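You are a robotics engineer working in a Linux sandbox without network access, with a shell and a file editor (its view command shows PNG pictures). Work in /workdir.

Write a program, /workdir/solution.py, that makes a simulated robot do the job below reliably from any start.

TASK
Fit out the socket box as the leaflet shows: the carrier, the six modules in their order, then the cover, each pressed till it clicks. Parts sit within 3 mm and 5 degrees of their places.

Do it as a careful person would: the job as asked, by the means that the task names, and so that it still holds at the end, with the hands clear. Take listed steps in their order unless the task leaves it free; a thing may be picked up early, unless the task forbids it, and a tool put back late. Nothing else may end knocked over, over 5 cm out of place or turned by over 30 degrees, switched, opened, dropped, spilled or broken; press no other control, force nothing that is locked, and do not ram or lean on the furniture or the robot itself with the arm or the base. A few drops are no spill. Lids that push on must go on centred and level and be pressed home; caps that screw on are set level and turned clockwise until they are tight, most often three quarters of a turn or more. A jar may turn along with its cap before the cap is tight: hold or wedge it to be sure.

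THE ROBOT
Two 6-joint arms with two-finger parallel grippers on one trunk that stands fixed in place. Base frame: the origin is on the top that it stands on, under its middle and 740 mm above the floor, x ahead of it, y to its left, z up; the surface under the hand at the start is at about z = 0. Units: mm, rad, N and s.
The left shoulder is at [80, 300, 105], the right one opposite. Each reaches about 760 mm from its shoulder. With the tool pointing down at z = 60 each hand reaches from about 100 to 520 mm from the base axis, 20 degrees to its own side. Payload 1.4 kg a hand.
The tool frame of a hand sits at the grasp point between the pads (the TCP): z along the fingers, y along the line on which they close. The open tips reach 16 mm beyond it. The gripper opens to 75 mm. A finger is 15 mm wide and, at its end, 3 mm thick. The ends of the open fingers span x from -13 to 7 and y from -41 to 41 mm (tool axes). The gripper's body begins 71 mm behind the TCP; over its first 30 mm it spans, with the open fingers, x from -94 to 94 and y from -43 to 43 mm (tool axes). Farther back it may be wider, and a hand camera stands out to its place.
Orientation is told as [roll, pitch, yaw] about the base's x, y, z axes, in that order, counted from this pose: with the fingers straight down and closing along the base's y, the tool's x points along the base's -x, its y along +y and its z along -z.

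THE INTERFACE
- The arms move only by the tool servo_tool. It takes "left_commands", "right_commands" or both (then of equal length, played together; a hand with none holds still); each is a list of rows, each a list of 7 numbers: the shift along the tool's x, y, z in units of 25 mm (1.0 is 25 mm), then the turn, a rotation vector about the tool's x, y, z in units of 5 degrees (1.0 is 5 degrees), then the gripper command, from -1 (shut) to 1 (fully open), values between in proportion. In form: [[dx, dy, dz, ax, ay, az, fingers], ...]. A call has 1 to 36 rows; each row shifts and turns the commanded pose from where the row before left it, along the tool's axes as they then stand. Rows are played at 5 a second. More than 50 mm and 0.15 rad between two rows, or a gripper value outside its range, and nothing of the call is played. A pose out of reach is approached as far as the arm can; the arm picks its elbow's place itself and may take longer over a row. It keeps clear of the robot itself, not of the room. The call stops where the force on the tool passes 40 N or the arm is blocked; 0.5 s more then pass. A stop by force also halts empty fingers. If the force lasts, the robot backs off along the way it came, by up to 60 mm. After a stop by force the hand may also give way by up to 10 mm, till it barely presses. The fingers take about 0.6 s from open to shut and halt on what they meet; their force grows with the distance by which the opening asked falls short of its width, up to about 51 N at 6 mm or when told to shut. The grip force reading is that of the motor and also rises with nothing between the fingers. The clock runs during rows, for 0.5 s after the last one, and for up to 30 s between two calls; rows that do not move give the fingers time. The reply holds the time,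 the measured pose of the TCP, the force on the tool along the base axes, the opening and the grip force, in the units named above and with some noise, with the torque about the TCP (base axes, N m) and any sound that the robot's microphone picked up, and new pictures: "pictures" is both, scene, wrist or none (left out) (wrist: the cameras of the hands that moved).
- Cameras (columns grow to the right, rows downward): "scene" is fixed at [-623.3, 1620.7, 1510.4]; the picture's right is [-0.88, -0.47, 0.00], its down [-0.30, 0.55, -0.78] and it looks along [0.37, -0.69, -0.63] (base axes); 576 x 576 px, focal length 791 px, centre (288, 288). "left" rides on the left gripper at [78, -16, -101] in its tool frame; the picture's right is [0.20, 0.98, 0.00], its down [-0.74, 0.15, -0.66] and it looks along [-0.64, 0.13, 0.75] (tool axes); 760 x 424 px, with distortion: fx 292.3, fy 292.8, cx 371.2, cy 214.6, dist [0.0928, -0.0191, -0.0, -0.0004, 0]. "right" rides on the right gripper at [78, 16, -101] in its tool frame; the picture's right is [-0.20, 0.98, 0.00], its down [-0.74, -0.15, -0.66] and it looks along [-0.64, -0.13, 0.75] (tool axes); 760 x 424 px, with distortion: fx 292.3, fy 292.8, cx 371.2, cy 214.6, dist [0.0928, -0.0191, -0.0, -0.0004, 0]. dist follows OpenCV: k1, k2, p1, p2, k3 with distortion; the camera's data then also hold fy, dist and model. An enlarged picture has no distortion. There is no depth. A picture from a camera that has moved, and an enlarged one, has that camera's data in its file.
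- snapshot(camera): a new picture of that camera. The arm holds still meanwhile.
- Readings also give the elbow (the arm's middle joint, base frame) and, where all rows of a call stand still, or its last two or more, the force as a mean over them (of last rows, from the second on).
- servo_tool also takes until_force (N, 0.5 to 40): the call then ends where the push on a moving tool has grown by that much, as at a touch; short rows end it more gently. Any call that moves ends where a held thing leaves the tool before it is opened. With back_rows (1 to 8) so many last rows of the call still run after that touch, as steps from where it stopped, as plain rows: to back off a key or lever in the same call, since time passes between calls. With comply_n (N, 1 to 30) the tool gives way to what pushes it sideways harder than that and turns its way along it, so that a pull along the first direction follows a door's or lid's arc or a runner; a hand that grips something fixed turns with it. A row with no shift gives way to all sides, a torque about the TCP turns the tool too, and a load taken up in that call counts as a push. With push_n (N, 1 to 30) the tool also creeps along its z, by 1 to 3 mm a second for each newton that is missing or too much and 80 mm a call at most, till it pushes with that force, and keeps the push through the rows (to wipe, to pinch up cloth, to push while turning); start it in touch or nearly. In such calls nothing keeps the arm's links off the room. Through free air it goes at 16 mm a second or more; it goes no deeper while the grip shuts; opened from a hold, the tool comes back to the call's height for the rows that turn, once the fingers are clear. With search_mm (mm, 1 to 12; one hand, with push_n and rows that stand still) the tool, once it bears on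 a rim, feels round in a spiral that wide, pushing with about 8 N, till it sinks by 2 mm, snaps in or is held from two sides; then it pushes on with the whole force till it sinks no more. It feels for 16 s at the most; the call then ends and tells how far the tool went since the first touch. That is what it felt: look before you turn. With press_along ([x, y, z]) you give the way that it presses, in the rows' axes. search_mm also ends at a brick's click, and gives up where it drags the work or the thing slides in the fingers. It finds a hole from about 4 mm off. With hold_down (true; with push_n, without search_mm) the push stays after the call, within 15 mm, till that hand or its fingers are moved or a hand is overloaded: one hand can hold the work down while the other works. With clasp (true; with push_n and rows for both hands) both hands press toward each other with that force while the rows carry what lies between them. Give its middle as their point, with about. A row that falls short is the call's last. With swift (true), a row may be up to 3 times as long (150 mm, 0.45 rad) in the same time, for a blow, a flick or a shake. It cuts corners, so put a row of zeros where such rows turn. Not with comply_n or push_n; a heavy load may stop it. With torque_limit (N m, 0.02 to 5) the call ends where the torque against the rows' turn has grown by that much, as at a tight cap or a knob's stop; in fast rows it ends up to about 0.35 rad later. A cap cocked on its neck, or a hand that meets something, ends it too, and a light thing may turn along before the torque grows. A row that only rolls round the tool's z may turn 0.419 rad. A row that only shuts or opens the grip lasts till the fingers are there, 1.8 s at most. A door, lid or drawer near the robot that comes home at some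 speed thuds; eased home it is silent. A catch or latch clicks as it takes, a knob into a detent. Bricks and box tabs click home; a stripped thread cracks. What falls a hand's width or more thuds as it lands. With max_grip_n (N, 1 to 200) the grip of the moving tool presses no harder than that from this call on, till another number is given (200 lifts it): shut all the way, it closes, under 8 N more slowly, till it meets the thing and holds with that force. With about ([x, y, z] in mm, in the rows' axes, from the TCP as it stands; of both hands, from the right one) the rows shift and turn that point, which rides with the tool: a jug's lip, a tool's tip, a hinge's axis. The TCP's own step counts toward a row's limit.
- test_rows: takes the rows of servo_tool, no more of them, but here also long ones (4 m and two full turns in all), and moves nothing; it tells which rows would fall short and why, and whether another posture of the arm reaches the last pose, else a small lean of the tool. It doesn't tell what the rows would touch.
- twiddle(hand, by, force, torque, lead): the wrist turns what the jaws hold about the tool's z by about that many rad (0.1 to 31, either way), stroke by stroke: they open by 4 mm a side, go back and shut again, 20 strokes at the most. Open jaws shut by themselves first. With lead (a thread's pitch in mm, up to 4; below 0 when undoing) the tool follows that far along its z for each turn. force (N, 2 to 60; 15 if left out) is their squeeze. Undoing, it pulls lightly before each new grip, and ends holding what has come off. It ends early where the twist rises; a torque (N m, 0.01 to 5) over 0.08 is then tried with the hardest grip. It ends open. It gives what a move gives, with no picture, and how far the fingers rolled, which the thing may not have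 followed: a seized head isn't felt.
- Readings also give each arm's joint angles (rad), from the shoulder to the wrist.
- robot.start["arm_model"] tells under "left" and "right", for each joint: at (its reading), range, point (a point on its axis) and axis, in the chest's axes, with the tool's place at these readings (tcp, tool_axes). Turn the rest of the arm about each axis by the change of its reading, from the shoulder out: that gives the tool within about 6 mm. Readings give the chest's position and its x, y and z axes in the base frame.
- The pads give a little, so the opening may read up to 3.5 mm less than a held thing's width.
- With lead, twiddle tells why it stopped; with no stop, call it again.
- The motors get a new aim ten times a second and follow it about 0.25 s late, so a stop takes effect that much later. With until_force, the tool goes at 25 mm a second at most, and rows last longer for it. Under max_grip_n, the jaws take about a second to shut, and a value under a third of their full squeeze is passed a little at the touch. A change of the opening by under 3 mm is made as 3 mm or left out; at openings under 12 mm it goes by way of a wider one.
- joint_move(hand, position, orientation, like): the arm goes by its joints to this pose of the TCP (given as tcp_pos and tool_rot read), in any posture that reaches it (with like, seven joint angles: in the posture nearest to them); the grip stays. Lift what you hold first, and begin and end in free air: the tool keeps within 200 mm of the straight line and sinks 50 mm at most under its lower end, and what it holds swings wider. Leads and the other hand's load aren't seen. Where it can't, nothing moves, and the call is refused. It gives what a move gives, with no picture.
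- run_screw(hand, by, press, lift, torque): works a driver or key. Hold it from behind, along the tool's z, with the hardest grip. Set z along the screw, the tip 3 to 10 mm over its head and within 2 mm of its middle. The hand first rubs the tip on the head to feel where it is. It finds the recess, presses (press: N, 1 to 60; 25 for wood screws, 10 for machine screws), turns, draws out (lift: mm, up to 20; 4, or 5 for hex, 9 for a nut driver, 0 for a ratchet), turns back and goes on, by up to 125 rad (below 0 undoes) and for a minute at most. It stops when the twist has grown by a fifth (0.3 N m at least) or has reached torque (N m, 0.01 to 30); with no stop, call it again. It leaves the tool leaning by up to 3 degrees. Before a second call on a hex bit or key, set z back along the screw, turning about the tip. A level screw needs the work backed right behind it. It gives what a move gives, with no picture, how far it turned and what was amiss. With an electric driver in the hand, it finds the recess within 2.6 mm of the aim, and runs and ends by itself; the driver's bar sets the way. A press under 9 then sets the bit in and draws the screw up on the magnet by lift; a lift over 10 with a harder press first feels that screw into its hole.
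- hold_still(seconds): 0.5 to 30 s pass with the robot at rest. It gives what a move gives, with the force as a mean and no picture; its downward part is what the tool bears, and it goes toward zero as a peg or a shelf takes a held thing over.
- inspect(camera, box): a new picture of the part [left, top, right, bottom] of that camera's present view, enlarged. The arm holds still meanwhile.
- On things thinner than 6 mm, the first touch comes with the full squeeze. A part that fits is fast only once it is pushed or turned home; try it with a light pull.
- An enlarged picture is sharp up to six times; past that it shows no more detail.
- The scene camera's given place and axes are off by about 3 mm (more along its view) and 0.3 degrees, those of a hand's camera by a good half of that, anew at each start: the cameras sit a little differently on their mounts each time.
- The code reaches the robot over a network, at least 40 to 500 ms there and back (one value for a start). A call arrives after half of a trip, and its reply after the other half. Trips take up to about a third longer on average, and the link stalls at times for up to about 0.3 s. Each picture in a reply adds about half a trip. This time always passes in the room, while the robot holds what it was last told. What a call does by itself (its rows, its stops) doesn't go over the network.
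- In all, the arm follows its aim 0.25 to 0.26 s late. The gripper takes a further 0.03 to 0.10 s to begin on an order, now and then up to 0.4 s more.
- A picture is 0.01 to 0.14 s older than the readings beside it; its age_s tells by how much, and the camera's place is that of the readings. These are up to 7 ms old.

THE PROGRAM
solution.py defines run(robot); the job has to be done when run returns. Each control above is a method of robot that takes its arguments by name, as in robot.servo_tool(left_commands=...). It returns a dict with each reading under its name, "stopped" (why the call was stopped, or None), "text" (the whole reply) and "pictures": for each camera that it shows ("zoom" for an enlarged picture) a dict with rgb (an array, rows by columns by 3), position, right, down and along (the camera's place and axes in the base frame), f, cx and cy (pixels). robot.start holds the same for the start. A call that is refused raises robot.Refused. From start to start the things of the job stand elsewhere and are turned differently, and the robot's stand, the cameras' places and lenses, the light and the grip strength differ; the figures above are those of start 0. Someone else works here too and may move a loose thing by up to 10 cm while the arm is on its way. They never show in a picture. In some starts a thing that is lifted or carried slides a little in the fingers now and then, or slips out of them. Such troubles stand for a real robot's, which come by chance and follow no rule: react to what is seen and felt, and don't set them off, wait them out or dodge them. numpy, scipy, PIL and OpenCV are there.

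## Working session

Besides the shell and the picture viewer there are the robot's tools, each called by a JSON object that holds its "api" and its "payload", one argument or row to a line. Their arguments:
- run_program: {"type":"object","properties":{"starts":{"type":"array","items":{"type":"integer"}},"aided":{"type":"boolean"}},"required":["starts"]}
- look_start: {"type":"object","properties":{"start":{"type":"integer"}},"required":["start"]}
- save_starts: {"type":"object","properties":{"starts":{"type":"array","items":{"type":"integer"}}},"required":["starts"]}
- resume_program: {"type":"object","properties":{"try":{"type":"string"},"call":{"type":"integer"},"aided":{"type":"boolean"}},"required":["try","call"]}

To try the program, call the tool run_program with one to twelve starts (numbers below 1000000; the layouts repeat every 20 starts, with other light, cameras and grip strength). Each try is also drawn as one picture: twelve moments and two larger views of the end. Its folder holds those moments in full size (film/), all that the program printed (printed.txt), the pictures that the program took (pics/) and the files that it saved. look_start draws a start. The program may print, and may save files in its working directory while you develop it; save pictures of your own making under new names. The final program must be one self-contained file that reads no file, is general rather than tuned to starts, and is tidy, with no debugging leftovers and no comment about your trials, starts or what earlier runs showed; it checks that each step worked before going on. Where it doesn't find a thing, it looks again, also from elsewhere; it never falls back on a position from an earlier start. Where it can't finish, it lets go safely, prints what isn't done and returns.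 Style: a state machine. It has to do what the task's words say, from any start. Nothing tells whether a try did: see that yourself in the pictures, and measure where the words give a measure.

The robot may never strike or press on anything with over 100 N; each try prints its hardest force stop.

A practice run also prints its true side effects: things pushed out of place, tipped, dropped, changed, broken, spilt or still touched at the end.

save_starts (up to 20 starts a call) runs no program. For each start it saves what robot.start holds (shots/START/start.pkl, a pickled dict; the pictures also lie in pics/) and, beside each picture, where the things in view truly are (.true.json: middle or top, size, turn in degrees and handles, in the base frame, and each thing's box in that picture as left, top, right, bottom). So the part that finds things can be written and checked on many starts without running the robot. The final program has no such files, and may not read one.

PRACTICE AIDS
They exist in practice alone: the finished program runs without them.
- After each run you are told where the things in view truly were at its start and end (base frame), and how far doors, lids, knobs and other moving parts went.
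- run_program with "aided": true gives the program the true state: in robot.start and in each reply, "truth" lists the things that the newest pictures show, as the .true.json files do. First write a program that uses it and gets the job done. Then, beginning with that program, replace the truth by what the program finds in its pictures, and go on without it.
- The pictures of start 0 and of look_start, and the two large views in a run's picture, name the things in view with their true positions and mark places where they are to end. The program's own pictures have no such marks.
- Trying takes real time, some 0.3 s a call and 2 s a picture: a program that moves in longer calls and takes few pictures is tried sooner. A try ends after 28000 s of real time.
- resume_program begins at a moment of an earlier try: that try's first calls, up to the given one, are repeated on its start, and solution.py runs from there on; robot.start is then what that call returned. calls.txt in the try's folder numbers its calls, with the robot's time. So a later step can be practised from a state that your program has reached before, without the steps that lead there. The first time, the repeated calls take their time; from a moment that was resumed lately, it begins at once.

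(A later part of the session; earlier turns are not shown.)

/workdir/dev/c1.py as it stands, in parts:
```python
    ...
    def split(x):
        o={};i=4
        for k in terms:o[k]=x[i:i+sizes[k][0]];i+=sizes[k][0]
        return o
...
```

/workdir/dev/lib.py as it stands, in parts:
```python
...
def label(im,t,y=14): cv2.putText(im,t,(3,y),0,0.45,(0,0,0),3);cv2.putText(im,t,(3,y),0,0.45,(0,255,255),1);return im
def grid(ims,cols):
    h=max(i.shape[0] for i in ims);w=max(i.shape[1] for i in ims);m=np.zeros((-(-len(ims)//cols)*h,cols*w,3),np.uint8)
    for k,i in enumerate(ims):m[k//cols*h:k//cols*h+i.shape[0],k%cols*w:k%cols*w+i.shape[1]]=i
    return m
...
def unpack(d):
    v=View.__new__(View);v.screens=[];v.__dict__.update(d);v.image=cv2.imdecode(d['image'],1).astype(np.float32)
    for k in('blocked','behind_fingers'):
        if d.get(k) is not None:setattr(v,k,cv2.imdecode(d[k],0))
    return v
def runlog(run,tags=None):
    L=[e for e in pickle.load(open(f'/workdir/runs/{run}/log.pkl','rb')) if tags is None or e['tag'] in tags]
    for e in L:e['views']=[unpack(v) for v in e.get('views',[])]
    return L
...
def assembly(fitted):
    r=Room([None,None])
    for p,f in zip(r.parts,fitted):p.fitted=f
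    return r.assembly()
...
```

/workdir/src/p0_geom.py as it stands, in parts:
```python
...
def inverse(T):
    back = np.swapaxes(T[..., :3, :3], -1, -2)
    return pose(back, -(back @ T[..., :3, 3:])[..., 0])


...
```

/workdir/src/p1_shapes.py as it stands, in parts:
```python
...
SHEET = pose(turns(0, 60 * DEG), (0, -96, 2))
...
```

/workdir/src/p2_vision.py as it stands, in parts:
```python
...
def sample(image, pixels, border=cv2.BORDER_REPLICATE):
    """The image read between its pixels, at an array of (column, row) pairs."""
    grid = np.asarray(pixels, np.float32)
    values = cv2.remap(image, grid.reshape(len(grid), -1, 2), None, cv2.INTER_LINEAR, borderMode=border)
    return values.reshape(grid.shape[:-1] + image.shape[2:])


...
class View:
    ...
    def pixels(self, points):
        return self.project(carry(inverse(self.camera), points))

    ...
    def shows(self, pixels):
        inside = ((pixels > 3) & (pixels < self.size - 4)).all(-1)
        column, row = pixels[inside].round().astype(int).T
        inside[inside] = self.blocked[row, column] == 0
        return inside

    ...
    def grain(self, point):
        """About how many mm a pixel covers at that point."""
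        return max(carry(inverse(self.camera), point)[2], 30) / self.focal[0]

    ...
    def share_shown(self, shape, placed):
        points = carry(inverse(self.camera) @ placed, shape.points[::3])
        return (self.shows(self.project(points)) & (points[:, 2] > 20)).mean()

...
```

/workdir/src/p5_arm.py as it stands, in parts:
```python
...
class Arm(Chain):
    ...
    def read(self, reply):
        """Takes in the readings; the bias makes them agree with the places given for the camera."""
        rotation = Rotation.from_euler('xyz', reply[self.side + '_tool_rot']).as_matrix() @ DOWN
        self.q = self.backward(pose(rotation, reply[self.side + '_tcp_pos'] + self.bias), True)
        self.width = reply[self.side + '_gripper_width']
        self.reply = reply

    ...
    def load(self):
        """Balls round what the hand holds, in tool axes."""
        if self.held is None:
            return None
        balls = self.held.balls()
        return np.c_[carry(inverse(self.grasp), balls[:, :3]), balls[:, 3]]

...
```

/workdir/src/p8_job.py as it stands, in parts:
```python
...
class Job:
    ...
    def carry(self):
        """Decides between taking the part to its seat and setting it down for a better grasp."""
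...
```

View /workdir/runs/036_start104/film.png

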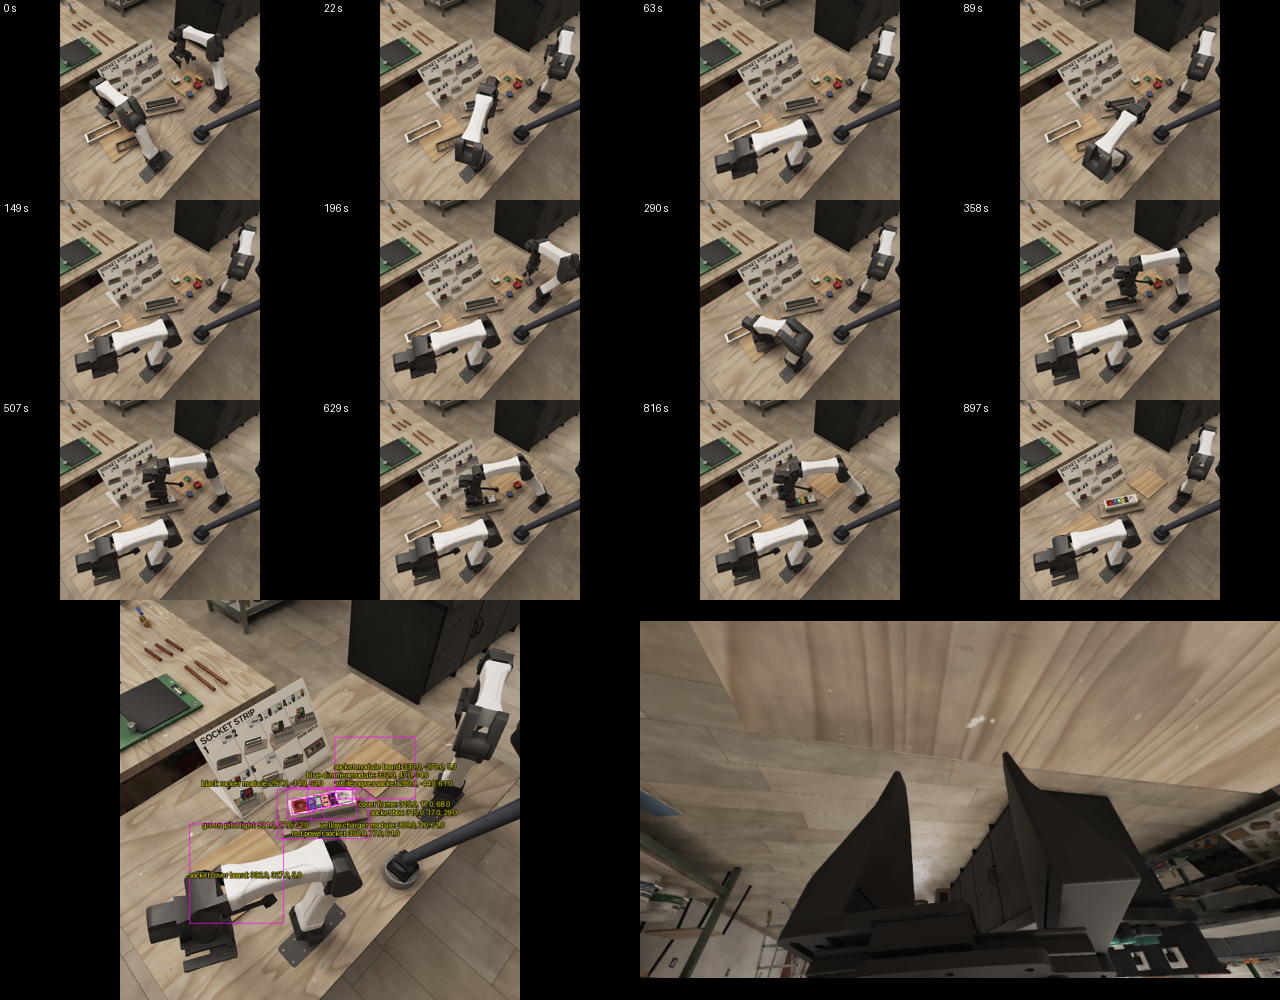

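```bash
cd /workdir; ls runs/036_start104 runs/036_start104/film; ls runs/036_start104/pics | wc -l; grep -n -i "stop" runs/036_start104/calls.txt | head; grep -n -i "stop" runs/036_start110/calls.txt | head; head -5 runs/036_start104/calls.txt; df -h . | tail -1
```

```text
runs/036_start104:
calls.txt
film
film.png
pics
printed.txt
solution.py

runs/036_start104/film:
00_0s.png
01_22s.png
02_63s.png
03_89s.png
04_149s.png
05_196s.png
06_290s.png
07_358s.png
08_507s.png
09_629s.png
10_816s.png
11_897s.png
304
1 0.8 s joint_move
2 4.5 s servo_tool
3 5.3 s joint_move
4 9.0 s servo_tool
5 9.1 s inspect
/dev/vda        252G   29G   53G  36% /
```

```bash
cd /workdir; cat dev/lib.py; ls runs | grep -E "^03[345]" | tr '\n' ' '; cat src/p2*.py
```

```text
import os,glob,json,pickle,time,sys
os.environ['OMP_NUM_THREADS']=os.environ['OPENBLAS_NUM_THREADS']='1'
for _f in sorted(glob.glob('/workdir/src/p*.py')): exec(compile(open(_f).read(),_f,'exec'))
cv2.setNumThreads(1)
np.set_printoptions(precision=2,suppress=True,linewidth=190)
def tilt_of(T):return np.arccos(np.clip(T[2,2],-1,1))
LAY=[0,1,2,6,7,9,11,12,13,19]
def truth(s):
    T={}
    for c in('scene','left','right'):
        for t in json.load(open(f'/workdir/shots/{s%20}/pics/000_{c}.true.json'))['things']:
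            n=t['name'];T[n.split()[-1] if n in('socket box','socket strip leaflet') else n.split()[1]+'board' if 'board' in n else n.split()[0]]=t
    return T
def szooms(s): return dict(zip(['box','carrier','cover','board','leaflet'],sorted(glob.glob(f'/workdir/runs/008_start{s}/pics/*zoom.png'))))
def loadpic(f):
    p=json.load(open(f[:-4]+'.json'));p['rgb']=cv2.imread(f)[:,:,::-1].copy();return p
def loadpng(f): return View.of(loadpic(f))
def bgr(v,sc=1): return cv2.resize(np.clip(v.image[:,:,::-1],0,255).astype(np.uint8),None,fx=sc,fy=sc,interpolation=cv2.INTER_CUBIC if sc>=1 else cv2.INTER_AREA)
def draw(v,m,T,sc=1,im=None,col=(0,255,0)):
    if im is None: im=bgr(v,sc)
    X=inverse(v.camera)@T
    ok=~m.hides(m.points,inverse(X)[:3,3])
    for p,d in zip(m.points[ok],m.tangents[ok]):
        P=carry(X,np.array([p-d*.7,p+d*.7]))
        if P[0,2]<20:continue
        a,b=(v.project(P)+.5)*sc-.5
        if abs(a).max()<5000: cv2.line(im,tuple((a*16).astype(int)),tuple((b*16).astype(int)),col,1,cv2.LINE_AA,4)
    return im
def label(im,t,y=14): cv2.putText(im,t,(3,y),0,0.45,(0,0,0),3);cv2.putText(im,t,(3,y),0,0.45,(0,255,255),1);return im
def grid(ims,cols):
    h=max(i.shape[0] for i in ims);w=max(i.shape[1] for i in ims);m=np.zeros((-(-len(ims)//cols)*h,cols*w,3),np.uint8)
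    for k,i in enumerate(ims):m[k//cols*h:k//cols*h+i.shape[0],k%cols*w:k%cols*w+i.shape[1]]=i
    return m
def loadlog(run):
    L=[e for e in pickle.load(open(f'/workdir/runs/{run}/log.pkl','rb')) if 'pic' in e]
    for e in L:e['pic']['rgb']=cv2.imdecode(e['pic']['rgb'],1)
    return L
def bundle(make,D,obs,reaches,prior=(30,30,30,.2,.2,.2),quiet=False):
    """obs: [view,pose]; fits the dims in D"""
    D=dict(D);free=list(D);n=len(free)
    for reach in reaches:
        m=make(**D);dP=[]
        cnt=None
        ends=lambda m:np.array(m.lines)
        E0=ends(m);sp=None
        # per-point line index and fraction
        li=[];fr=[];k=0
        for j,(a,b) in enumerate(m.lines):
            c=1
            t=(m.points[k]-a)@(b-a)/((b-a)@(b-a));c=int(round(.5/t))
            li+=[j]*c;fr+=[(i+.5)/c for i in range(c)];k+=c
        li=np.array(li);fr=np.array(fr)[:,None]
        for k in free:
            dE=(ends(make(**{**D,k:D[k]+.001}))-E0)/.001;dP.append(dE[li,0]*(1-fr)+dE[li,1]*fr)
        dP=np.array(dP);A=np.eye(n)*.3;b=np.zeros(n);sc=[]
        for o in obs:
            f=Fit(o[0],m,o[1],prior,[reach,reach],False);o[1]=f.pose;sc.append(f.edges)
            r,Jp=f.misses();Jd=(dP[:,f.index]*Jp[:,:3]).sum(2).T
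            s=max(reach/o[0].grain(f.pose[:3,3]),.9);w=np.sqrt(f.strength/(1+(r/(.7*s))**2))/s
            Jp=np.vstack([Jp*w[:,None],np.diag(1/np.array(prior))]);Jd=np.vstack([Jd*w[:,None],np.zeros((6,n))]);r=np.r_[r*w,np.zeros(6)]
            Q,_=np.linalg.qr(Jp);Jd-=Q@(Q.T@Jd);r=r-Q@(Q.T@r);A+=Jd.T@Jd;b+=Jd.T@r
        for k,x in zip(free,-np.linalg.solve(A,b)):D[k]+=x
    sd=np.sqrt(np.diag(np.linalg.inv(A)))
    print(' '.join(f'{k}={D[k]:.2f}({e:.2f})' for k,e in zip(free,sd)),'scores',np.percentile(sc,[0,10,50,90]))
    return D
def read_pose(r,side): return pose(Rotation.from_euler('xyz',r[side+'_tool_rot']).as_matrix()@DOWN,r[side+'_tcp_pos'])
def mount(side,s=0):
    st=pickle.load(open(f'/workdir/shots/{s%20}/start.pkl','rb'));return inverse(read_pose(st,side))@View.of(st['pictures'][side]).camera
MOUNT={s:mount(s) for s in('left','right')}
def handview(p,side,w):
    v=View.of(p);T=v.camera@inverse(MOUNT[side]);v.block([carry(T,h) for h in finger_hulls(w)+[body_hull()]],2.5);v.side=side;v.q=Chain(side).backward(T);return v
def sweepviews(run,n=16):
    fs=sorted(glob.glob(f'/workdir/runs/{run}/pics/*left.png')+glob.glob(f'/workdir/runs/{run}/pics/*right.png'))
    return [handview(loadpic(f),'left' if 'left' in f else 'right',0) for f in fs if '/000_' not in f][:n]
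def unpack(d):
    v=View.__new__(View);v.screens=[];v.__dict__.update(d);v.image=cv2.imdecode(d['image'],1).astype(np.float32)
    for k in('blocked','behind_fingers'):
        if d.get(k) is not None:setattr(v,k,cv2.imdecode(d[k],0))
    return v
def runlog(run,tags=None):
    L=[e for e in pickle.load(open(f'/workdir/runs/{run}/log.pkl','rb')) if tags is None or e['tag'] in tags]
    for e in L:e['views']=[unpack(v) for v in e.get('views',[])]
    return L
PARTS={p.name:p for p in parts_in_order()}
K6=np.array([1,1,1,57.3,57.3,57.3])
def assembly(fitted):
    r=Room([None,None])
    for p,f in zip(r.parts,fitted):p.fitted=f
    return r.assembly()
def shown(e,k=0,sc=1,raw=False):
    v=e['views'][k];m=assembly(e['fitted']) if e['tag']=='box' else PARTS[e['part']].shape
    im=bgr(v,sc)
    if not raw:
        b=cv2.resize(v.blocked,im.shape[1::-1])>0;im[b]=im[b]*.7+np.array([0,0,40])
        if e['P'] is not None:draw(v,m,e['P'],sc,im)
    return label(im,f"{e['n']} {e['tag']} {e['part']} {e['m']:.2f}")
sys.modules['sol']=sys.modules['__main__']
def ck(run,n):
    job=pickle.load(open(f'/workdir/runs/{run}/ck{n}.pkl','rb'))[0]
    for p in job.room.parts:
        for k,v in dict(in_doubt=False,failed_grasps=[],moves=0).items():p.__dict__.setdefault(k,v)
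    for a in job.arms:a.__dict__.setdefault('barred',np.zeros((0,6)));a.daring=float(os.environ.get('DARE',0))
    return job
def alllog(runs,tags,f=lambda e:True):
    out=[]
    for r in runs:
        for d in sorted(glob.glob(f'/workdir/runs/{r}*')):
            if not os.path.exists(d+'/log.pkl'):continue
            for e in pickle.load(open(d+'/log.pkl','rb')):
                if e['tag'] in tags and f(e):e['run']=d.split('/')[-1];e['packed']=e.pop('views',[]);out.append(e)
    return out
def opened(e):e=dict(e);e['views']=[unpack(v) for v in e['packed']];return e
033_start57 033_start58 033_start61 033_start69 033_start70 033_start71 033_start72 033_start73 033_start74 033_start75 033_start76 033_start78 034_start69 034_start77 034_start79 034_start80 034_start82 034_start83 034_start84 034_start85 034_start86 034_start87 034_start88 034_start89 035_start100 035_start81 035_start90 035_start91 035_start92 035_start93 035_start94 035_start95 035_start96 035_start97 035_start98 035_start99 # ---------------------------------------------------------------- pictures and edge fitting

def sample(image, pixels, border=cv2.BORDER_REPLICATE):
    """The image read between its pixels, at an array of (column, row) pairs."""
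    grid = np.asarray(pixels, np.float32)
    values = cv2.remap(image, grid.reshape(len(grid), -1, 2), None, cv2.INTER_LINEAR, borderMode=border)
    return values.reshape(grid.shape[:-1] + image.shape[2:])


def edge_field(image, blocked):
    """Edge strength (0 to 1) times the cosine and sine of twice the edge's angle."""
    log = np.log(image + 20)
    gx, gy = cv2.Sobel(log, -1, 1, 0) / 8, cv2.Sobel(log, -1, 0, 1) / 8
    xx, yy, xy = (gx * gx).sum(2), (gy * gy).sum(2), (gx * gy).sum(2)
    field = np.dstack([yy - xx, -2 * xy]) / (xx + yy + 0.05 ** 2)[..., None]
    field[cv2.dilate(blocked, np.ones((3, 3), np.uint8)) > 0] = 0
    return field


def doubled(tangents):
    angle = 2 * np.arctan2(tangents[:, 1], tangents[:, 0])
    return np.c_[np.cos(angle), np.sin(angle)].astype(np.float32)


class View:
    """A picture, its lens, the camera's pose, the pixels that are blocked and the shapes that may screen others."""

    def __init__(self, rgb, focal, centre, radial, camera):
        self.image = cv2.GaussianBlur(rgb.astype(np.float32), (0, 0), 0.7)
        self.focal, self.centre, self.radial = np.array(focal), np.array(centre), radial
        self.camera = camera
        self.size = np.array(rgb.shape[1::-1])
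        self.blocked = np.zeros(rgb.shape[:2], np.uint8)
        self.wood = np.median(self.image[::8, ::8].reshape(-1, 3), axis=0)
        self.arm = self.joints = self.behind_fingers = None
        self.screens = []

    @classmethod
    def of(cls, picture):
        u, _, vt = np.linalg.svd(np.c_[picture['right'], picture['down'], picture['along']])
        return cls(picture['rgb'], (picture['f'], picture.get('fy', picture['f'])),
                   (picture['cx'] - 0.5, picture['cy'] - 0.5), picture.get('dist', (0, 0))[:2],
                   pose(u @ vt, picture['position']))

    def project(self, points):
        """Pixels of points given in the camera's axes."""
        flat = points[..., :2] / np.maximum(points[..., 2:], 1)
        r2 = np.minimum((flat * flat).sum(-1, keepdims=True), 3)
        return self.centre + self.focal * flat * (1 + self.radial[0] * r2 + self.radial[1] * r2 * r2)

    def pixels(self, points):
        return self.project(carry(inverse(self.camera), points))

    def rays(self, pixels):
        flat = bent = (pixels - self.centre) / self.focal
        for _ in range(6 if self.radial[0] else 0):
            r2 = (flat * flat).sum(-1, keepdims=True)
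            flat = bent / (1 + self.radial[0] * r2 + self.radial[1] * r2 * r2)
        return np.concatenate([flat, np.ones_like(flat[..., :1])], -1)

    def shows(self, pixels):
        inside = ((pixels > 3) & (pixels < self.size - 4)).all(-1)
        column, row = pixels[inside].round().astype(int).T
        inside[inside] = self.blocked[row, column] == 0
        return inside

    def screened(self, placed, points):
        """Which points of a thing at that pose lie behind one of the screens."""
        hidden = np.zeros(len(points), bool)
        for shape, at in self.screens:
            hidden |= shape.hides(carry(inverse(at) @ placed, points), carry(inverse(at), self.camera[:3, 3]))
        return hidden

    def grain(self, point):
        """About how many mm a pixel covers at that point."""
        return max(carry(inverse(self.camera), point)[2], 30) / self.focal[0]

    def block(self, hulls, margin):
        """Blocks what lies behind convex things, each given by its corners."""
        for corners in hulls:
            local = carry(inverse(self.camera), corners)
            spread = np.linspace(local[:, None], local, 5).reshape(-1, 3)
            grown = (spread[:, None] + CORNERS * margin).reshape(-1, 3)
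            grown = grown[grown[:, 2] > 0.5 * length(grown[:, :2])]
            if len(grown):
                cv2.fillConvexPoly(self.blocked, cv2.convexHull(self.project(grown).astype(np.int32)), 1)

    def balance(self, tint):
        """Takes the wood to be of this tint, and as light as most of the picture."""
        free = self.image[::6, ::6][self.blocked[::6, ::6] == 0]
        if len(free):
            self.wood = tint / tint.mean() * np.percentile(free.mean(1), 60)

    def share_shown(self, shape, placed):
        points = carry(inverse(self.camera) @ placed, shape.points[::3])
        return (self.shows(self.project(points)) & (points[:, 2] > 20)).mean()

    def patch(self, point, radius, grain):
        """The surroundings of a point, as a camera aimed at it would see them."""
        offset = carry(inverse(self.camera), point)
        aim = turn(unit(np.cross(EZ, offset)) * np.arccos(unit(offset)[2]))
        half, focal = int(radius / grain), length(offset) / grain
        steps = np.arange(-half, half + 1) / focal
        rays = np.dstack([*np.meshgrid(steps, steps), np.ones((2 * half + 1,) * 2)]) @ aim.T
        source = self.project(rays * 1000)
        shrink = grain / self.grain(point)
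        image = cv2.GaussianBlur(self.image, (0, 0), 0.4 * shrink) if shrink > 1.5 else self.image
        out = View(sample(image, source), (focal, focal), (half, half), (0, 0), self.camera @ pose(aim))
        out.blocked, out.wood = (~self.shows(source)).astype(np.uint8), self.wood
        return out


class Fit:
    """A shape's pose as seen in a view, with how well and how much of it was seen."""

    def __init__(self, view, shape, placed, prior, reaches, spots=True):
        self.view, self.shape = view, shape
        weight = np.diag(np.asarray(prior, float) ** -2) if np.ndim(prior) == 1 else prior
        grain = view.grain(carry(placed, shape.centre))
        self.pose = placed
        for reach in reaches:
            reach = max(reach / grain, 0.9)
            self.match(reach)
            for _ in range(3):
                misses, jacobian = self.misses()
                trust = 0.3 * self.strength / (misses ** 2 + (0.5 * reach) ** 2)
                self.information = jacobian.T @ (jacobian * trust[:, None])
                pull = jacobian.T @ (trust * misses) + weight @ step_between(placed, self.pose, shape.centre)
                self.pose = nudged(self.pose, -np.linalg.solve(self.information + weight, pull), shape.centre)
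        support = self.strength * np.exp(-0.5 * (self.misses()[0] / reach) ** 2)
        self.edges = float(support.sum() / (len(support) + 3))
        self.paint = self.paint_match() if spots and shape.spots else 1.0
        self.merit = self.edges * (0.3 + 0.7 * self.paint)
        self.score = self.merit * ramp(self.seen, -0.1, 0.6)

    def match(self, reach):
        """Finds the picture's edge next to each visible point of the shape's edges."""
        view, shape = self.view, self.shape
        local = inverse(view.camera) @ self.pose
        open_to_eye = ~shape.hides(shape.points, inverse(local)[:3, 3])
        points = carry(local, shape.points)
        seen = open_to_eye & (points[:, 2] > 20) & view.shows(view.project(points)) & ~view.screened(self.pose, shape.points)
        self.seen = seen.sum() / max(open_to_eye.sum(), 1)
        self.points, self.index, points = shape.points[seen], np.nonzero(seen)[0], points[seen]
        self.strength, self.planes = np.zeros(0), np.zeros((0, 3))
        if not seen.any():
            return
        pixels = view.project(points)
        tangents = view.project(points + shape.tangents[seen] @ local[:3, :3].T) - pixels
        normals = unit(tangents) @ [[0, 1], [-1, 0]]
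        offsets = np.arange(-int(2.5 * reach + 2), int(2.5 * reach + 2) + 1)
        grid = (pixels[:, None, None] + offsets[:, None, None] * normals[:, None, None]
                + np.linspace(-1, 1, 5)[:, None] * tangents[:, None, None])
        profile = sample(view.image, grid).mean(2)
        slope, offsets = length(profile[:, 2:] - profile[:, :-2]) / 2, offsets[1:-1]
        contrast = slope / (profile[:, 1:-1].mean(2) + 20)
        strength = contrast / (contrast + 0.04) * (contrast > 0.008)
        peak = np.pad((slope[:, 1:-1] >= slope[:, 2:]) & (slope[:, 1:-1] > slope[:, :-2]), ((0, 0), (1, 1)))
        merit = peak * strength * np.exp(-0.5 * (offsets / reach) ** 2)
        rows, best = np.arange(len(pixels)), np.clip(merit.argmax(1), 1, len(offsets) - 2)
        before, at, after = (slope[rows, best + k] for k in (-1, 0, 1))
        fine = np.clip(0.5 * (before - after) / np.minimum(before - 2 * at + after, -1e-6), -0.5, 0.5)
        found = pixels + (offsets[best] + fine)[:, None] * normals
        planes = unit(np.cross(view.rays(found), view.rays(found + unit(tangents))))
        per_pixel = np.abs((planes * (view.rays(found + normals) - view.rays(found))).sum(1)) * points[:, 2]
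        self.planes = planes / np.maximum(per_pixel, 1e-3)[:, None]
        self.strength = np.where(merit[rows, best] > 0, strength[rows, best], 0)

    def misses(self):
        """Distances in pixels from the matched edges, and how a nudge changes them."""
        local = inverse(self.view.camera) @ self.pose
        normals = self.planes @ local[:3, :3]
        return ((carry(local, self.points) * self.planes).sum(1),
                np.c_[normals, np.cross(self.points - self.shape.centre, normals)])

    def weight(self):
        """How firmly the fit pins the pose down, given that the camera's own pose is a little off."""
        local = inverse(self.view.camera) @ self.pose
        back, lever = local[:3, :3].T, carry(local, self.shape.centre)
        spread = np.block([[back, -back @ np.cross(np.eye(3), lever)], [np.zeros((3, 3)), back]])
        shake = np.repeat([0.7, 0.003] if self.view.arm else [4.0, 0.006], 3)
        own = np.linalg.inv(0.1 * self.information + np.diag([1e-4] * 3 + [4] * 3))
        return np.linalg.inv(own + spread * shake ** 2 @ spread.T)

    def paint_match(self):
        """How well the spots in plain view show their paints; the worst paint counts the most."""
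        shape, camera = self.shape, inverse(self.pose) @ self.view.camera
        pixels = self.view.pixels(carry(self.pose, shape.spot_points))
        seen = self.view.shows(pixels) & ~self.view.screened(self.pose, shape.spot_points)
        for eye in carry(camera, 0.16 * length(camera[:3, 3] - shape.centre) * np.array([EX, -EX, EY, -EY])):
            seen &= ~shape.hides(shape.spot_points, eye)
        if not seen.any():
            return 0.7
        paints = shape.spot_paints[seen]
        shown = paint_shares(sample(self.view.image, pixels[seen]), self.view.wood)[np.arange(len(paints)), paints]
        return float(0.5 * shown.mean() + 0.5 * min(shown[paints == p].mean() for p in set(paints)))


def ramp(value, low, high):
    return np.clip((value - low) / (high - low), 0, 1)


def paint_shares(rgb, wood):
    """How much each colour looks like each of the paints, judged against the table's wood."""
    log = np.log((rgb + 8) / (wood + 8)).astype(np.float32)
    a, b, light = log[..., 0] - log[..., 1], log[..., 1] - log[..., 2], log.mean(-1)
    red = ramp(a - np.maximum(b, 0), 0.15, 0.3) * ramp(b, 0.18, 0.08)
    yellow = ramp(b - 0.8 * a, 0.11, 0.2) * ramp(a + 0.1 * light, -0.2, -0.1)
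    green = ramp(a + 0.1 * light, -0.12, -0.22) * ramp(b - 0.5 * a, 0.02, 0.11)
    blue = ramp(b, -0.2, -0.27) * ramp(a, 0.1, 0)
    orange = ramp(a - 0.3 * b, 0.12, 0.25) * ramp(b, -0.07, 0.02)
    plain, grey = 1 - np.maximum.reduce([red, yellow, green, blue]), ramp(b, -0.06, -0.11)
    dark = plain * np.maximum(ramp(light, -0.5, -0.9), grey * ramp(light, 0.25, 0))
    white = plain * ramp(light, -0.8, -0.3) * (0.4 + 0.6 * grey * ramp(light, -0.3, 0.15))
    return np.stack([dark, white, red, yellow, green, blue, orange], -1)


def slide(view, shape, guesses, radius, grain, keep):
    """Slides each guess over the picture; gives the best few, each where it fits best."""
    middle = carry(guesses[0], shape.centre)
    depth = length(middle - view.camera[:3, 3])
    extent = shape.radius * min(1.8, depth / max(depth - 0.7 * shape.radius, 1))
    patch = view.patch(middle, extent + radius, grain)
    maps = np.dstack([edge_field(patch.image, patch.blocked),
                      paint_shares(patch.image, patch.wood) * (patch.blocked == 0)[..., None]])
    span = int(radius / grain)
    maps = np.pad(cv2.GaussianBlur(maps, (0, 0), 1.3).transpose(2, 0, 1), ((0, 0), (span, span), (span, span)))
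    windows = np.lib.stride_tricks.sliding_window_view(maps, (2 * span + 1,) * 2, (1, 2))[..., ::2, ::2]
    thin = slice(None, None, max(1, len(shape.points) // 160))
    points, tangents = shape.points[thin], shape.tangents[thin]

    def shown(model_points, local):
        pixels = patch.project(carry(local, model_points))
        open_to_eye = ~shape.hides(model_points, inverse(local)[:3, 3])
        seen = open_to_eye & ((pixels > 0) & (pixels < patch.size - 1)).all(1)
        return seen, pixels[seen], max(open_to_eye.sum(), 1)

    found = []
    for guess in guesses:
        local = inverse(patch.camera) @ guess
        seen, pixels, count = shown(points, local)
        angles = doubled(patch.project(carry(local, points[seen] + tangents[seen])) - pixels)
        column, row = pixels.round().astype(int).T
        score = np.einsum('nc,cnij->ij', angles, windows[:2, row, column]) / count
        seen, pixels, count = shown(shape.spot_points, local)
        column, row = pixels.round().astype(int).T
        score += 0.4 * windows[2 + shape.spot_paints[seen], row, column].sum(0) / max(count, 20)
        down, right = (np.array(np.unravel_index(score.argmax(), score.shape)) * 2 - span) / patch.focal
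        found.append((score.max(), patch.camera @ pose(turn((-down, right, 0))) @ local))
    found.sort(key=lambda entry: -entry[0])
    return [placed for _, placed in found[:keep]]
```

```bash
cd /workdir; cat src/p4*.py
```

```text
# ---------------------------------------------------------------- finding things

def prior_along(frame, placed, sigmas):
    """A fit's prior, given as spreads along and about the axes of a frame."""
    axes = np.kron(np.eye(2), frame[:3, :3].T @ placed[:3, :3])
    return axes.T @ np.diag(np.asarray(sigmas, float) ** -2) @ axes


def about_middle(shape, middle, rotations):
    return [pose(rotation, middle - rotation @ shape.centre) for rotation in rotations]


def seek(view, shape, guesses, radius, sigmas, keep=3, frame=np.eye(4)):
    """Fits of the shape within the radius of the guesses, the best first."""
    grain = 1.0 if shape.radius < 60 else 1.3 if shape.radius < 200 else 2.5
    reaches = [3 * grain, 2 * grain, 1.2 * grain, 0.7 * grain, 0.4 * grain]
    fits = [Fit(view, shape, start, prior_along(frame, start, sigmas), reaches)
            for start in slide(view, shape, guesses, radius, grain, keep)]
    return sorted(fits, key=lambda fit: -fit.score)


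def seek_near(view, shape, placed, radius, swing, sigmas):
    """Seeks a shape whose turn about the upright is known to within the swing."""
    step = 2.5 / shape.radius
    angles = np.arange(-int(swing / step), int(swing / step) + 1) * step
    guesses = about_middle(shape, carry(placed, shape.centre), turns(2, angles) @ placed[:3, :3])
    return seek(view, shape, guesses, radius, sigmas, 3 if swing else 1)[0]


def track(view, shape, placed, radius, swing, sigmas, frame=np.eye(4)):
    """Fits a shape that is likely still where it was, or else has been pushed a little."""
    def fit_from(start):
        return Fit(view, shape, start, prior_along(frame, start, sigmas), (3, 2, 1.3, 0.8, 0.5))

    steady = fit_from(placed)
    if not radius:
        return steady
    found = seek_near(view, shape, placed, radius, swing, (radius, radius, 5, 0.05, 0.05, 0.1)).pose
    spin = turn_of(found[:3, :3] @ placed[:3, :3].T)[2]
    eye, old, new = view.camera[:3, 3], carry(placed, shape.centre), carry(found, shape.centre)
    level = eye + (new - eye) * (old - eye)[2] / min((new - eye)[2], -1)
    pushed = fit_from(about_middle(shape, level, [turns(2, spin) @ placed[:3, :3]])[0])
    return pushed if pushed.edges > steady.edges + 0.05 else steady


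def seek_module(view, part, middle, radius, leaning=True):
    """Seeks a module that may lie in any way."""
    guesses = about_middle(part.shape, middle, part.attitudes(leaning))
    return seek(view, part.shape, guesses, radius, (25, 25, 10, 0.25, 0.25, 0.3), 10 if leaning else 6)


def in_fingers(view, part, tool, grasp):
    """Fits of a held part: one as it was last seen to sit, and the best one if it may have slid."""
    placed, sigmas = tool @ inverse(grasp), (4, 2, 3, 0.03, 0.15, 0.03)
    steady = Fit(view, part.shape, placed, np.repeat([0.01, 0.0002], 3), (0.8, 0.5))
    fit = Fit(view, part.shape, placed, prior_along(tool, placed, sigmas), (3, 2, 1.3, 0.8, 0.5))
    for step, count in ((2 if part.frame else 6, 3), (3 if part.frame else 8, 11)):
        swings = sorted(np.arange(-count, count + 1) * step * DEG, key=abs)
        guesses = [nudged(tool, np.r_[0, 0, 0, swing * EY], PAD) @ inverse(grasp) for swing in swings]
        slid = seek(view, part.shape, guesses, 3 * count, sigmas, 3, tool)[0]
        fit = slid if slid.merit > fit.merit + 0.04 else fit
        if max(fit.merit, steady.merit) > 0.5:
            break
    return steady, fit


def fused(fits):
    """The pose on which several fits of one thing agree best."""
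    first, centre, weights = fits[0].pose, fits[0].shape.centre, [fit.weight() for fit in fits]
    pull = sum(weight @ step_between(first, fit.pose, centre) for weight, fit in zip(weights, fits))
    return nudged(first, np.linalg.solve(sum(weights), pull), centre)


def pins_across(views, part, placed):
    """Whether, by these and the earlier looks, a socket's pin holes lie along its y, where they should lie along its x."""
    darkness = np.zeros(2)
    for view, (k, axis) in product(views if part.socket else (), enumerate((EX, EY))):
        eye = carry(inverse(placed), view.camera[:3, 3])
        for hole in (BOWL_FLOOR * EZ + side * 9.5 * axis for side in (1, -1)):
            mouth = hole + (eye - hole) * (CAP_TOP - BOWL_FLOOR) / (eye[2] - BOWL_FLOOR)
            ring = turns(2, np.arange(8) * np.pi / 4) @ EX
            pixels = view.pixels(carry(placed, np.vstack([hole + ring, hole + 4.5 * ring])))
            if eye[2] > 60 and length(mouth[:2]) < 18 and view.shows(pixels).all():
                light = np.log(sample(view.image, pixels).max(1) + 10)
                darkness[k] += np.median(light[8:]) - np.median(light[:8])
    evidence = min(part.pin_evidence, 1.5) + darkness[0] - darkness[1]
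    part.pin_evidence = -evidence if evidence < -0.3 else evidence
    return evidence < -0.3


def best_views(views, shape, placed, count):
    """The views that show the most of a shape, and from nearest."""
    middle = carry(placed, shape.centre)
    merits = [view.share_shown(shape, placed) ** 2 * unit(view.camera[:3, 3] - middle)[2] / (view.grain(middle) + 0.3)
              for view in views]
    return [views[k] for k in np.argsort(merits)[::-1][:count] if merits[k] > 0.02]


class TopMap:
    """Edges and paints of several views, laid together on the level plane at one height."""

    CELL, CORNER, CELLS = 2.5, np.array([-90.0, -760.0]), (308, 620)

    def __init__(self, views, height, earlier=None):
        """With earlier views, only the paints that have appeared since then are kept."""
        self.views, self.height = views, height
        xs, ys = (self.CORNER[k] + self.CELL * np.arange(self.CELLS[k]) for k in (0, 1))
        self.points = points = np.dstack([*np.meshgrid(xs, ys), np.full(self.CELLS[::-1], height)]).astype(np.float32)
        self.in_reach = (np.hypot(points[..., 0] - 60, np.abs(points[..., 1]) - 300) < 540) & (points[..., 0] > (-90 if earlier else 105))
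        total = np.zeros(self.CELLS[::-1] + (2 + len(PAINTS),), np.float32)
        weights = np.full(self.CELLS[::-1], 0.004, np.float32)
        for view in views:
            local = carry(inverse(view.camera).astype(np.float32), points)
            pixels, steep = view.project(local), (view.camera[2, 3] - height) / length(local)
            seen = view.shows(pixels) & (local[..., 2] > 20) & (steep > 0.33)
            if seen.any():
                left, top, wide, high = cv2.boundingRect(seen.astype(np.uint8))
                window = np.s_[top:top + high, left:left + wide]
                fine = cv2.GaussianBlur(view.image, (0, 0), 0.3 * self.CELL / view.grain(points[seen].mean(0)))
                image = sample(fine, pixels[window])
                weight = (seen * (steep / (np.abs(local[..., 2]) / view.focal[0] + 0.3)) ** 3)[window]
                layers = np.dstack([edge_field(image, (~seen[window]).astype(np.uint8)), paint_shares(image, view.wood)])
                total[window] += layers * weight[..., None]
                weights[window] += weight
        self.layers = total / weights[..., None]
        if earlier:
            before = cv2.dilate(TopMap(earlier, height).layers, np.ones((3, 3), np.uint8))
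            self.layers[..., 2:] = np.maximum(self.layers - before, 0)[..., 2:]

    def peaks(self, score, count, apart):
        """Indices and places of the highest peaks."""
        score, out = score.copy(), []
        for _ in range(count):
            row, column = np.unravel_index(score.argmax(), score.shape)
            out.append(((row, column), self.CORNER + self.CELL * np.array([column, row])))
            cv2.circle(score, (int(column), int(row)), int(apart / self.CELL), -9, -1)
        return out

    def blobs(self, paint, count):
        """The middles of the strongest blobs of a paint."""
        layer = np.ascontiguousarray(self.layers[..., 2 + PAINTS.index(paint)])
        score = (cv2.GaussianBlur(layer, (0, 0), 3.5) - cv2.GaussianBlur(layer, (0, 0), 12)) * self.in_reach
        return [np.r_[place, self.height] for index, place in self.peaks(score, count, 30) if score[index] > 0.02]

    def within(self, point, radius):
        return length(self.points[..., :2] - point[:2]) < radius

    def places(self, shape, level, yaws, count, zone=1):
        """Likely poses of a level shape whose edges at that level lie in this map's plane."""
        chosen = (np.abs(shape.points[:, 2] - level) < 6) & (np.abs(shape.tangents[:, 2]) < 0.95)
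        spots = shape.spot_points[np.abs(shape.spot_points[:, 2] - level) < 6]
        channels = [0, 1] + ([2 + shape.spot_paints[0]] if len(spots) else [])
        half = int(shape.radius / self.CELL) + 2
        layers = cv2.GaussianBlur(np.ascontiguousarray(self.layers[..., channels]), (0, 0), 1.0)
        layers = np.pad(layers, ((half, half), (half, half), (0, 0)))
        scores = []
        for rotation in turns(2, yaws):
            template = np.zeros((2 * half + 1, 2 * half + 1, len(channels)), np.float32)
            column, row, _ = (shape.points[chosen] @ rotation.T / self.CELL + half).round().astype(int).T
            np.add.at(template[..., :2], (row, column), doubled(shape.tangents[chosen] @ rotation.T) / len(row))
            if len(spots):
                column, row, _ = (spots @ rotation.T / self.CELL + half).round().astype(int).T
                template[row, column, 2] = 0.3 / len(row)
            scores.append(cv2.matchTemplate(layers, template, cv2.TM_CCORR))
        best = np.argmax(scores, axis=0)
        return [flat_pose(*place, self.height - level, yaws[best[index]])
                for index, place in self.peaks(np.max(scores, axis=0) * zone, count, 20)]


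def best_of(fits):
    return max((fit for fit in fits if fit is not None), key=lambda fit: fit.score, default=None)


def find_level(views, top_map, shape, level, yaws, sigmas, count=3):
    """The best fit of a flat-lying shape anywhere in the map."""
    return best_of(seek_near(view, shape, placed, 12, 2.5 * DEG, sigmas)
                   for placed in top_map.places(shape, level, yaws, count) for view in best_views(views, shape, placed, 2))


def find_box(view, shape):
    """The best fit of the box in one view, either way round."""
    return best_of(seek_near(view, shape, placed @ flat_pose(0, 0, 0, end), 25, 4 * DEG, (30, 30, 12, 0.05, 0.05, 0.1))
                   for placed in TopMap([view], RIM).places(shape, RIM, np.arange(0, 180, 3) * DEG, 2) for end in (0, np.pi))


def right_way_round(views, shape, placed):
    """The box's pose or that with its ends swapped: the orange gland and the label tell which."""
    ends, votes = [placed, placed @ HALF_TURN], 0
    for view in best_views(views, shape, placed, 6):
        near = seek_near(view, shape, placed, 60, 6 * DEG, (30, 30, 15, 0.06, 0.06, 0.1)).pose
        fits = [Fit(view, shape, near @ inverse(placed) @ end, (2, 2, 2, 0.02, 0.02, 0.02), (1.5, 1)) for end in ends]
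        if best_of(fits).edges > 0.45:
            votes += fits[0].paint - fits[1].paint + 5 * (fits[0].edges - fits[1].edges)
    return ends[int(votes < 0)]


def find_leaflet(views, shape):
    """The leaflet's pose: its foot gives the line it stands on, its panels where along that line."""
    top_map = TopMap(views, 2)
    foot = find_level(views, top_map, shape, 2, np.arange(-140, -40, 2) * DEG, (20, 20, 5, 0.02, 0.02, 0.05))
    if foot is None or foot.edges < 0.4:
        return None
    found = flat_pose(*foot.pose[:2, 3], 0, yaw_of(foot.pose))
    fits = []
    for panels in range(-2, 3):
        placed = found @ shift(100.3 * panels)
        own = [seek_near(view, shape, placed, 25, 0, (20, 20, 5, 0.02, 0.02, 0.03))
               for view in best_views(views, shape, found, 5)]
        fits.append((sum(fit.seen * (fit.edges - 0.3) for fit in own), placed))
    return max(fits, key=lambda entry: entry[0])[1]


def sightings(top_map, part):
    """Where the map's views may show a loose part: pairs of a merit and a pose."""
    shape, views = part.shape, top_map.views
    if part.frame:
        for placed in top_map.places(shape, 2 * shape.half[2], np.arange(0, 180, 3) * DEG, 3, top_map.in_reach):
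            fit = best_of(seek_near(view, shape, placed, 12, 2.5 * DEG, (20, 20, 7, 0.08, 0.06, 0.1))
                          for view in best_views(views, shape, placed, 2))
            yield [(fit.score, fit.pose)] if fit else []
        return
    for middle in top_map.blobs(part.paint, 4) + (top_map.blobs('dark', 4) if part.paint == 'white' else []):
        chosen, found = best_views(views, shape, pose(position=middle - shape.centre), 3), []
        for fit in seek_module(chosen[0], part, middle, 28, False)[:2] if chosen else []:
            others = [seek_near(view, shape, fit.pose, 20, 0, (20, 20, 7, 0.05, 0.05, 0.05)).score for view in chosen[1:]]
            found.append(((fit.score + max(others, default=0.3)) / 2, fit.pose))
        yield found


def candidates(top_maps, part, taken):
    """Poses at which a loose part may lie, the likeliest first, away from the places taken."""
    found, taken = [], list(taken)

    def fresh(least):
        for merit, placed in sorted(found, key=lambda entry: -entry[0]):
            middle = carry(placed, part.shape.centre)
            if merit > least and all(length(middle - place) > 22 for place in taken):
                taken.append(middle)
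                yield placed

    for top_map in top_maps:
        for group in sightings(top_map, part):
            found += group
            yield from fresh(0.62)
        yield from fresh(0.5)
    yield from fresh(0.15)


def recognise(views, part, guess):
    """A loose part's pose in enlarged views of its place, and how well it fits them (0 to 1)."""
    shape, best = part.shape, (0, guess)
    for view in views:
        if part.frame:
            starts = [seek_near(view, shape, guess @ shift(along), 20, 4 * DEG, (20, 20, 10, 0.2, 0.1, 0.1))
                      for along in (0, -36, 36, -72, 72)]
        else:
            starts = seek_module(view, part, carry(guess, shape.centre), 25)[:4]
        for start in starts:
            fits = [seek_near(other, shape, start.pose, 8, 0, (6, 6, 6, 0.1, 0.1, 0.1)) for other in views]
            placed = fused(fits)
            merit = np.mean([Fit(other, shape, placed, (1.5, 1.5, 1.5, 0.01, 0.01, 0.01), (2, 1.3, 0.8, 0.6)).score for other in views])
            if merit > best[0]:
                best = merit, placed
    (merit, placed), part.pin_evidence = best, 0
    return merit, placed @ QUARTER_TURN if pins_across(views, part, placed) else placed


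class Calibration:
    """Works out the box's pose and the arms' errors from all sightings of the box."""

    def __init__(self, arms, box):
        self.arms, self.sightings = arms, []
        self.place = np.r_[box[:2, 3], 0, yaw_of(box)]

    @property
    def box(self):
        return flat_pose(*self.place)

    def add(self, fit):
        view, whiten = fit.view, np.linalg.cholesky(fit.weight()).T
        self.sightings.append((view.arm, view.joints, view.camera, inverse(view.camera) @ fit.pose, fit.shape.centre, whiten))

    def misses(self, values):
        """The sightings' misses, and how far the start poses lie from where they were read."""
        box, out = flat_pose(*values[:4]), []
        for arm, calibration in zip([*self.arms, None], [*np.split(values[4:], 2), None]):
            own = [sighting[1:] for sighting in self.sightings if sighting[0] is arm]
            if own:
                joints, cameras, seen, centres, whiten = (np.array(column) for column in zip(*own))
                if arm:
                    cameras = nudged(arm.tool_at(joints, calibration), calibration[9:15]) @ arm.given_mount
                out.append((whiten @ step_between(cameras @ seen, box, centres[0])[..., None])[..., 0])
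            if arm:
                out.append(step_between(arm.forward(arm.home), arm.tool_at(arm.home, calibration)) * np.repeat([0.4, 0], 3))
        return np.vstack(out)

    def solve(self):
        values = np.concatenate([self.place] + [arm.calibration for arm in self.arms])
        weights = np.r_[0, 0, 0.1, 0, ARM_SPREADS ** -2, ARM_SPREADS ** -2]
        for tolerance in (30, 10, 5, 4):
            misses = self.misses(values)
            trust = np.repeat(1 / (1 + (length(misses) / tolerance) ** 2), 6)
            jacobian = np.array([(self.misses(values + step) - misses).ravel() for step in np.eye(len(values)) * 1e-5]).T / 1e-5
            values = values - np.linalg.solve(jacobian.T @ (jacobian * trust[:, None]) + np.diag(weights + 1e-6),
                                              jacobian.T @ (trust * misses.ravel()) + weights * values)
        self.place = values[:4]
        for arm, calibration in zip(self.arms, np.split(values[4:], 2)):
            arm.calibration = calibration
```

```bash
cd /workdir; cat > dev/t_leaf.py <<'E'
exec(open('/workdir/dev/lib.py').read())
seen={}
for d in sorted(glob.glob('/workdir/runs/03[2345]_*'))[::-1]:
    s=int(d.split('start')[1])
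    if s%20 in seen or not os.path.exists(d+'/log.pkl'):continue
    L=[e for e in pickle.load(open(d+'/log.pkl','rb')) if e['tag']=='survey']
    if not L:continue
    e=L[0];V=[unpack(v) for v in e['views']]
    u,t=np.meshgrid(np.arange(95,210,.5),np.arange(100,25,-.5))
    P=carry(e['leaflet']@SHEET,np.dstack([u,t,0*u]).reshape(-1,3))
    best=max(V,key=lambda v:v.shows(v.pixels(P[::37])).mean()**4/v.grain(P.mean(0))*(carry(inverse(v.camera),P.mean(0))[2]>20))
    im=sample(best.image,best.pixels(P).reshape(u.shape+(2,)))
    seen[s%20]=label(np.clip(im[:,:,::-1]*1.2,0,255).astype(np.uint8).copy(),f'{s%20}')
print(sorted(seen))
cv2.imwrite('/workdir/pics/a.png',grid([seen[k] for k in sorted(seen)],5))
E
python3 dev/t_leaf.py
```

```text
[0, 1, 2, 3, 4, 5, 6, 7, 8, 9, 10, 11, 12, 13, 14, 15, 16, 17, 18, 19]
```

View /workdir/pics/a.png

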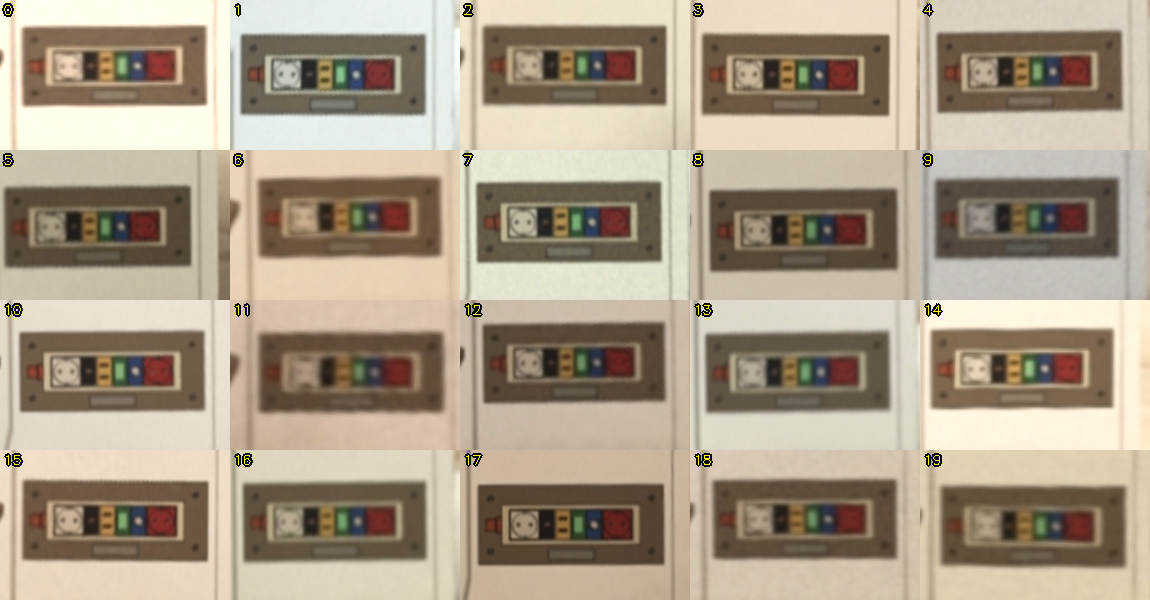

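```bash
cd /workdir; cat > /tmp/t.py <<'E'
exec(open('/workdir/dev/lib.py').read())
ims=[]
for run in ('034_start77','034_start83','034_start87'):
    L=runlog(run,['box'])
    e=max([e for e in L if sum(e['fitted'])==7],key=lambda e:e['views'][0].share_shown(assembly(e['fitted']),e['P']));v=e['views'][0]
    u,t=np.meshgrid(np.arange(-110,110,.2),np.arange(32,-32,-.2))
    P=carry(e['P'],np.dstack([u,t,0*u+81]).reshape(-1,3))
    ims.append(np.clip(sample(v.image,v.pixels(P).reshape(u.shape+(2,)))[:,:,::-1]*1.2,0,255).astype(np.uint8))
cv2.imwrite('/workdir/pics/a.png',grid(ims,1))
E
python3 /tmp/t.py; ls pics | head -60; ls runs | head -30 | tr '\n' ' '
```

```text
a.png
b.png
002_start1 003_start15 004_start15 005_start15 006_start15 007_start15 008_start0 008_start1 008_start11 008_start12 008_start13 008_start19 008_start2 008_start6 008_start7 008_start9 009_start13 010_start1 010_start12 010_start6 010_start9 011_start1 011_start12 012_start21 012_start29 013_start21 013_start29 014_start21 014_start32 015_start1 
```

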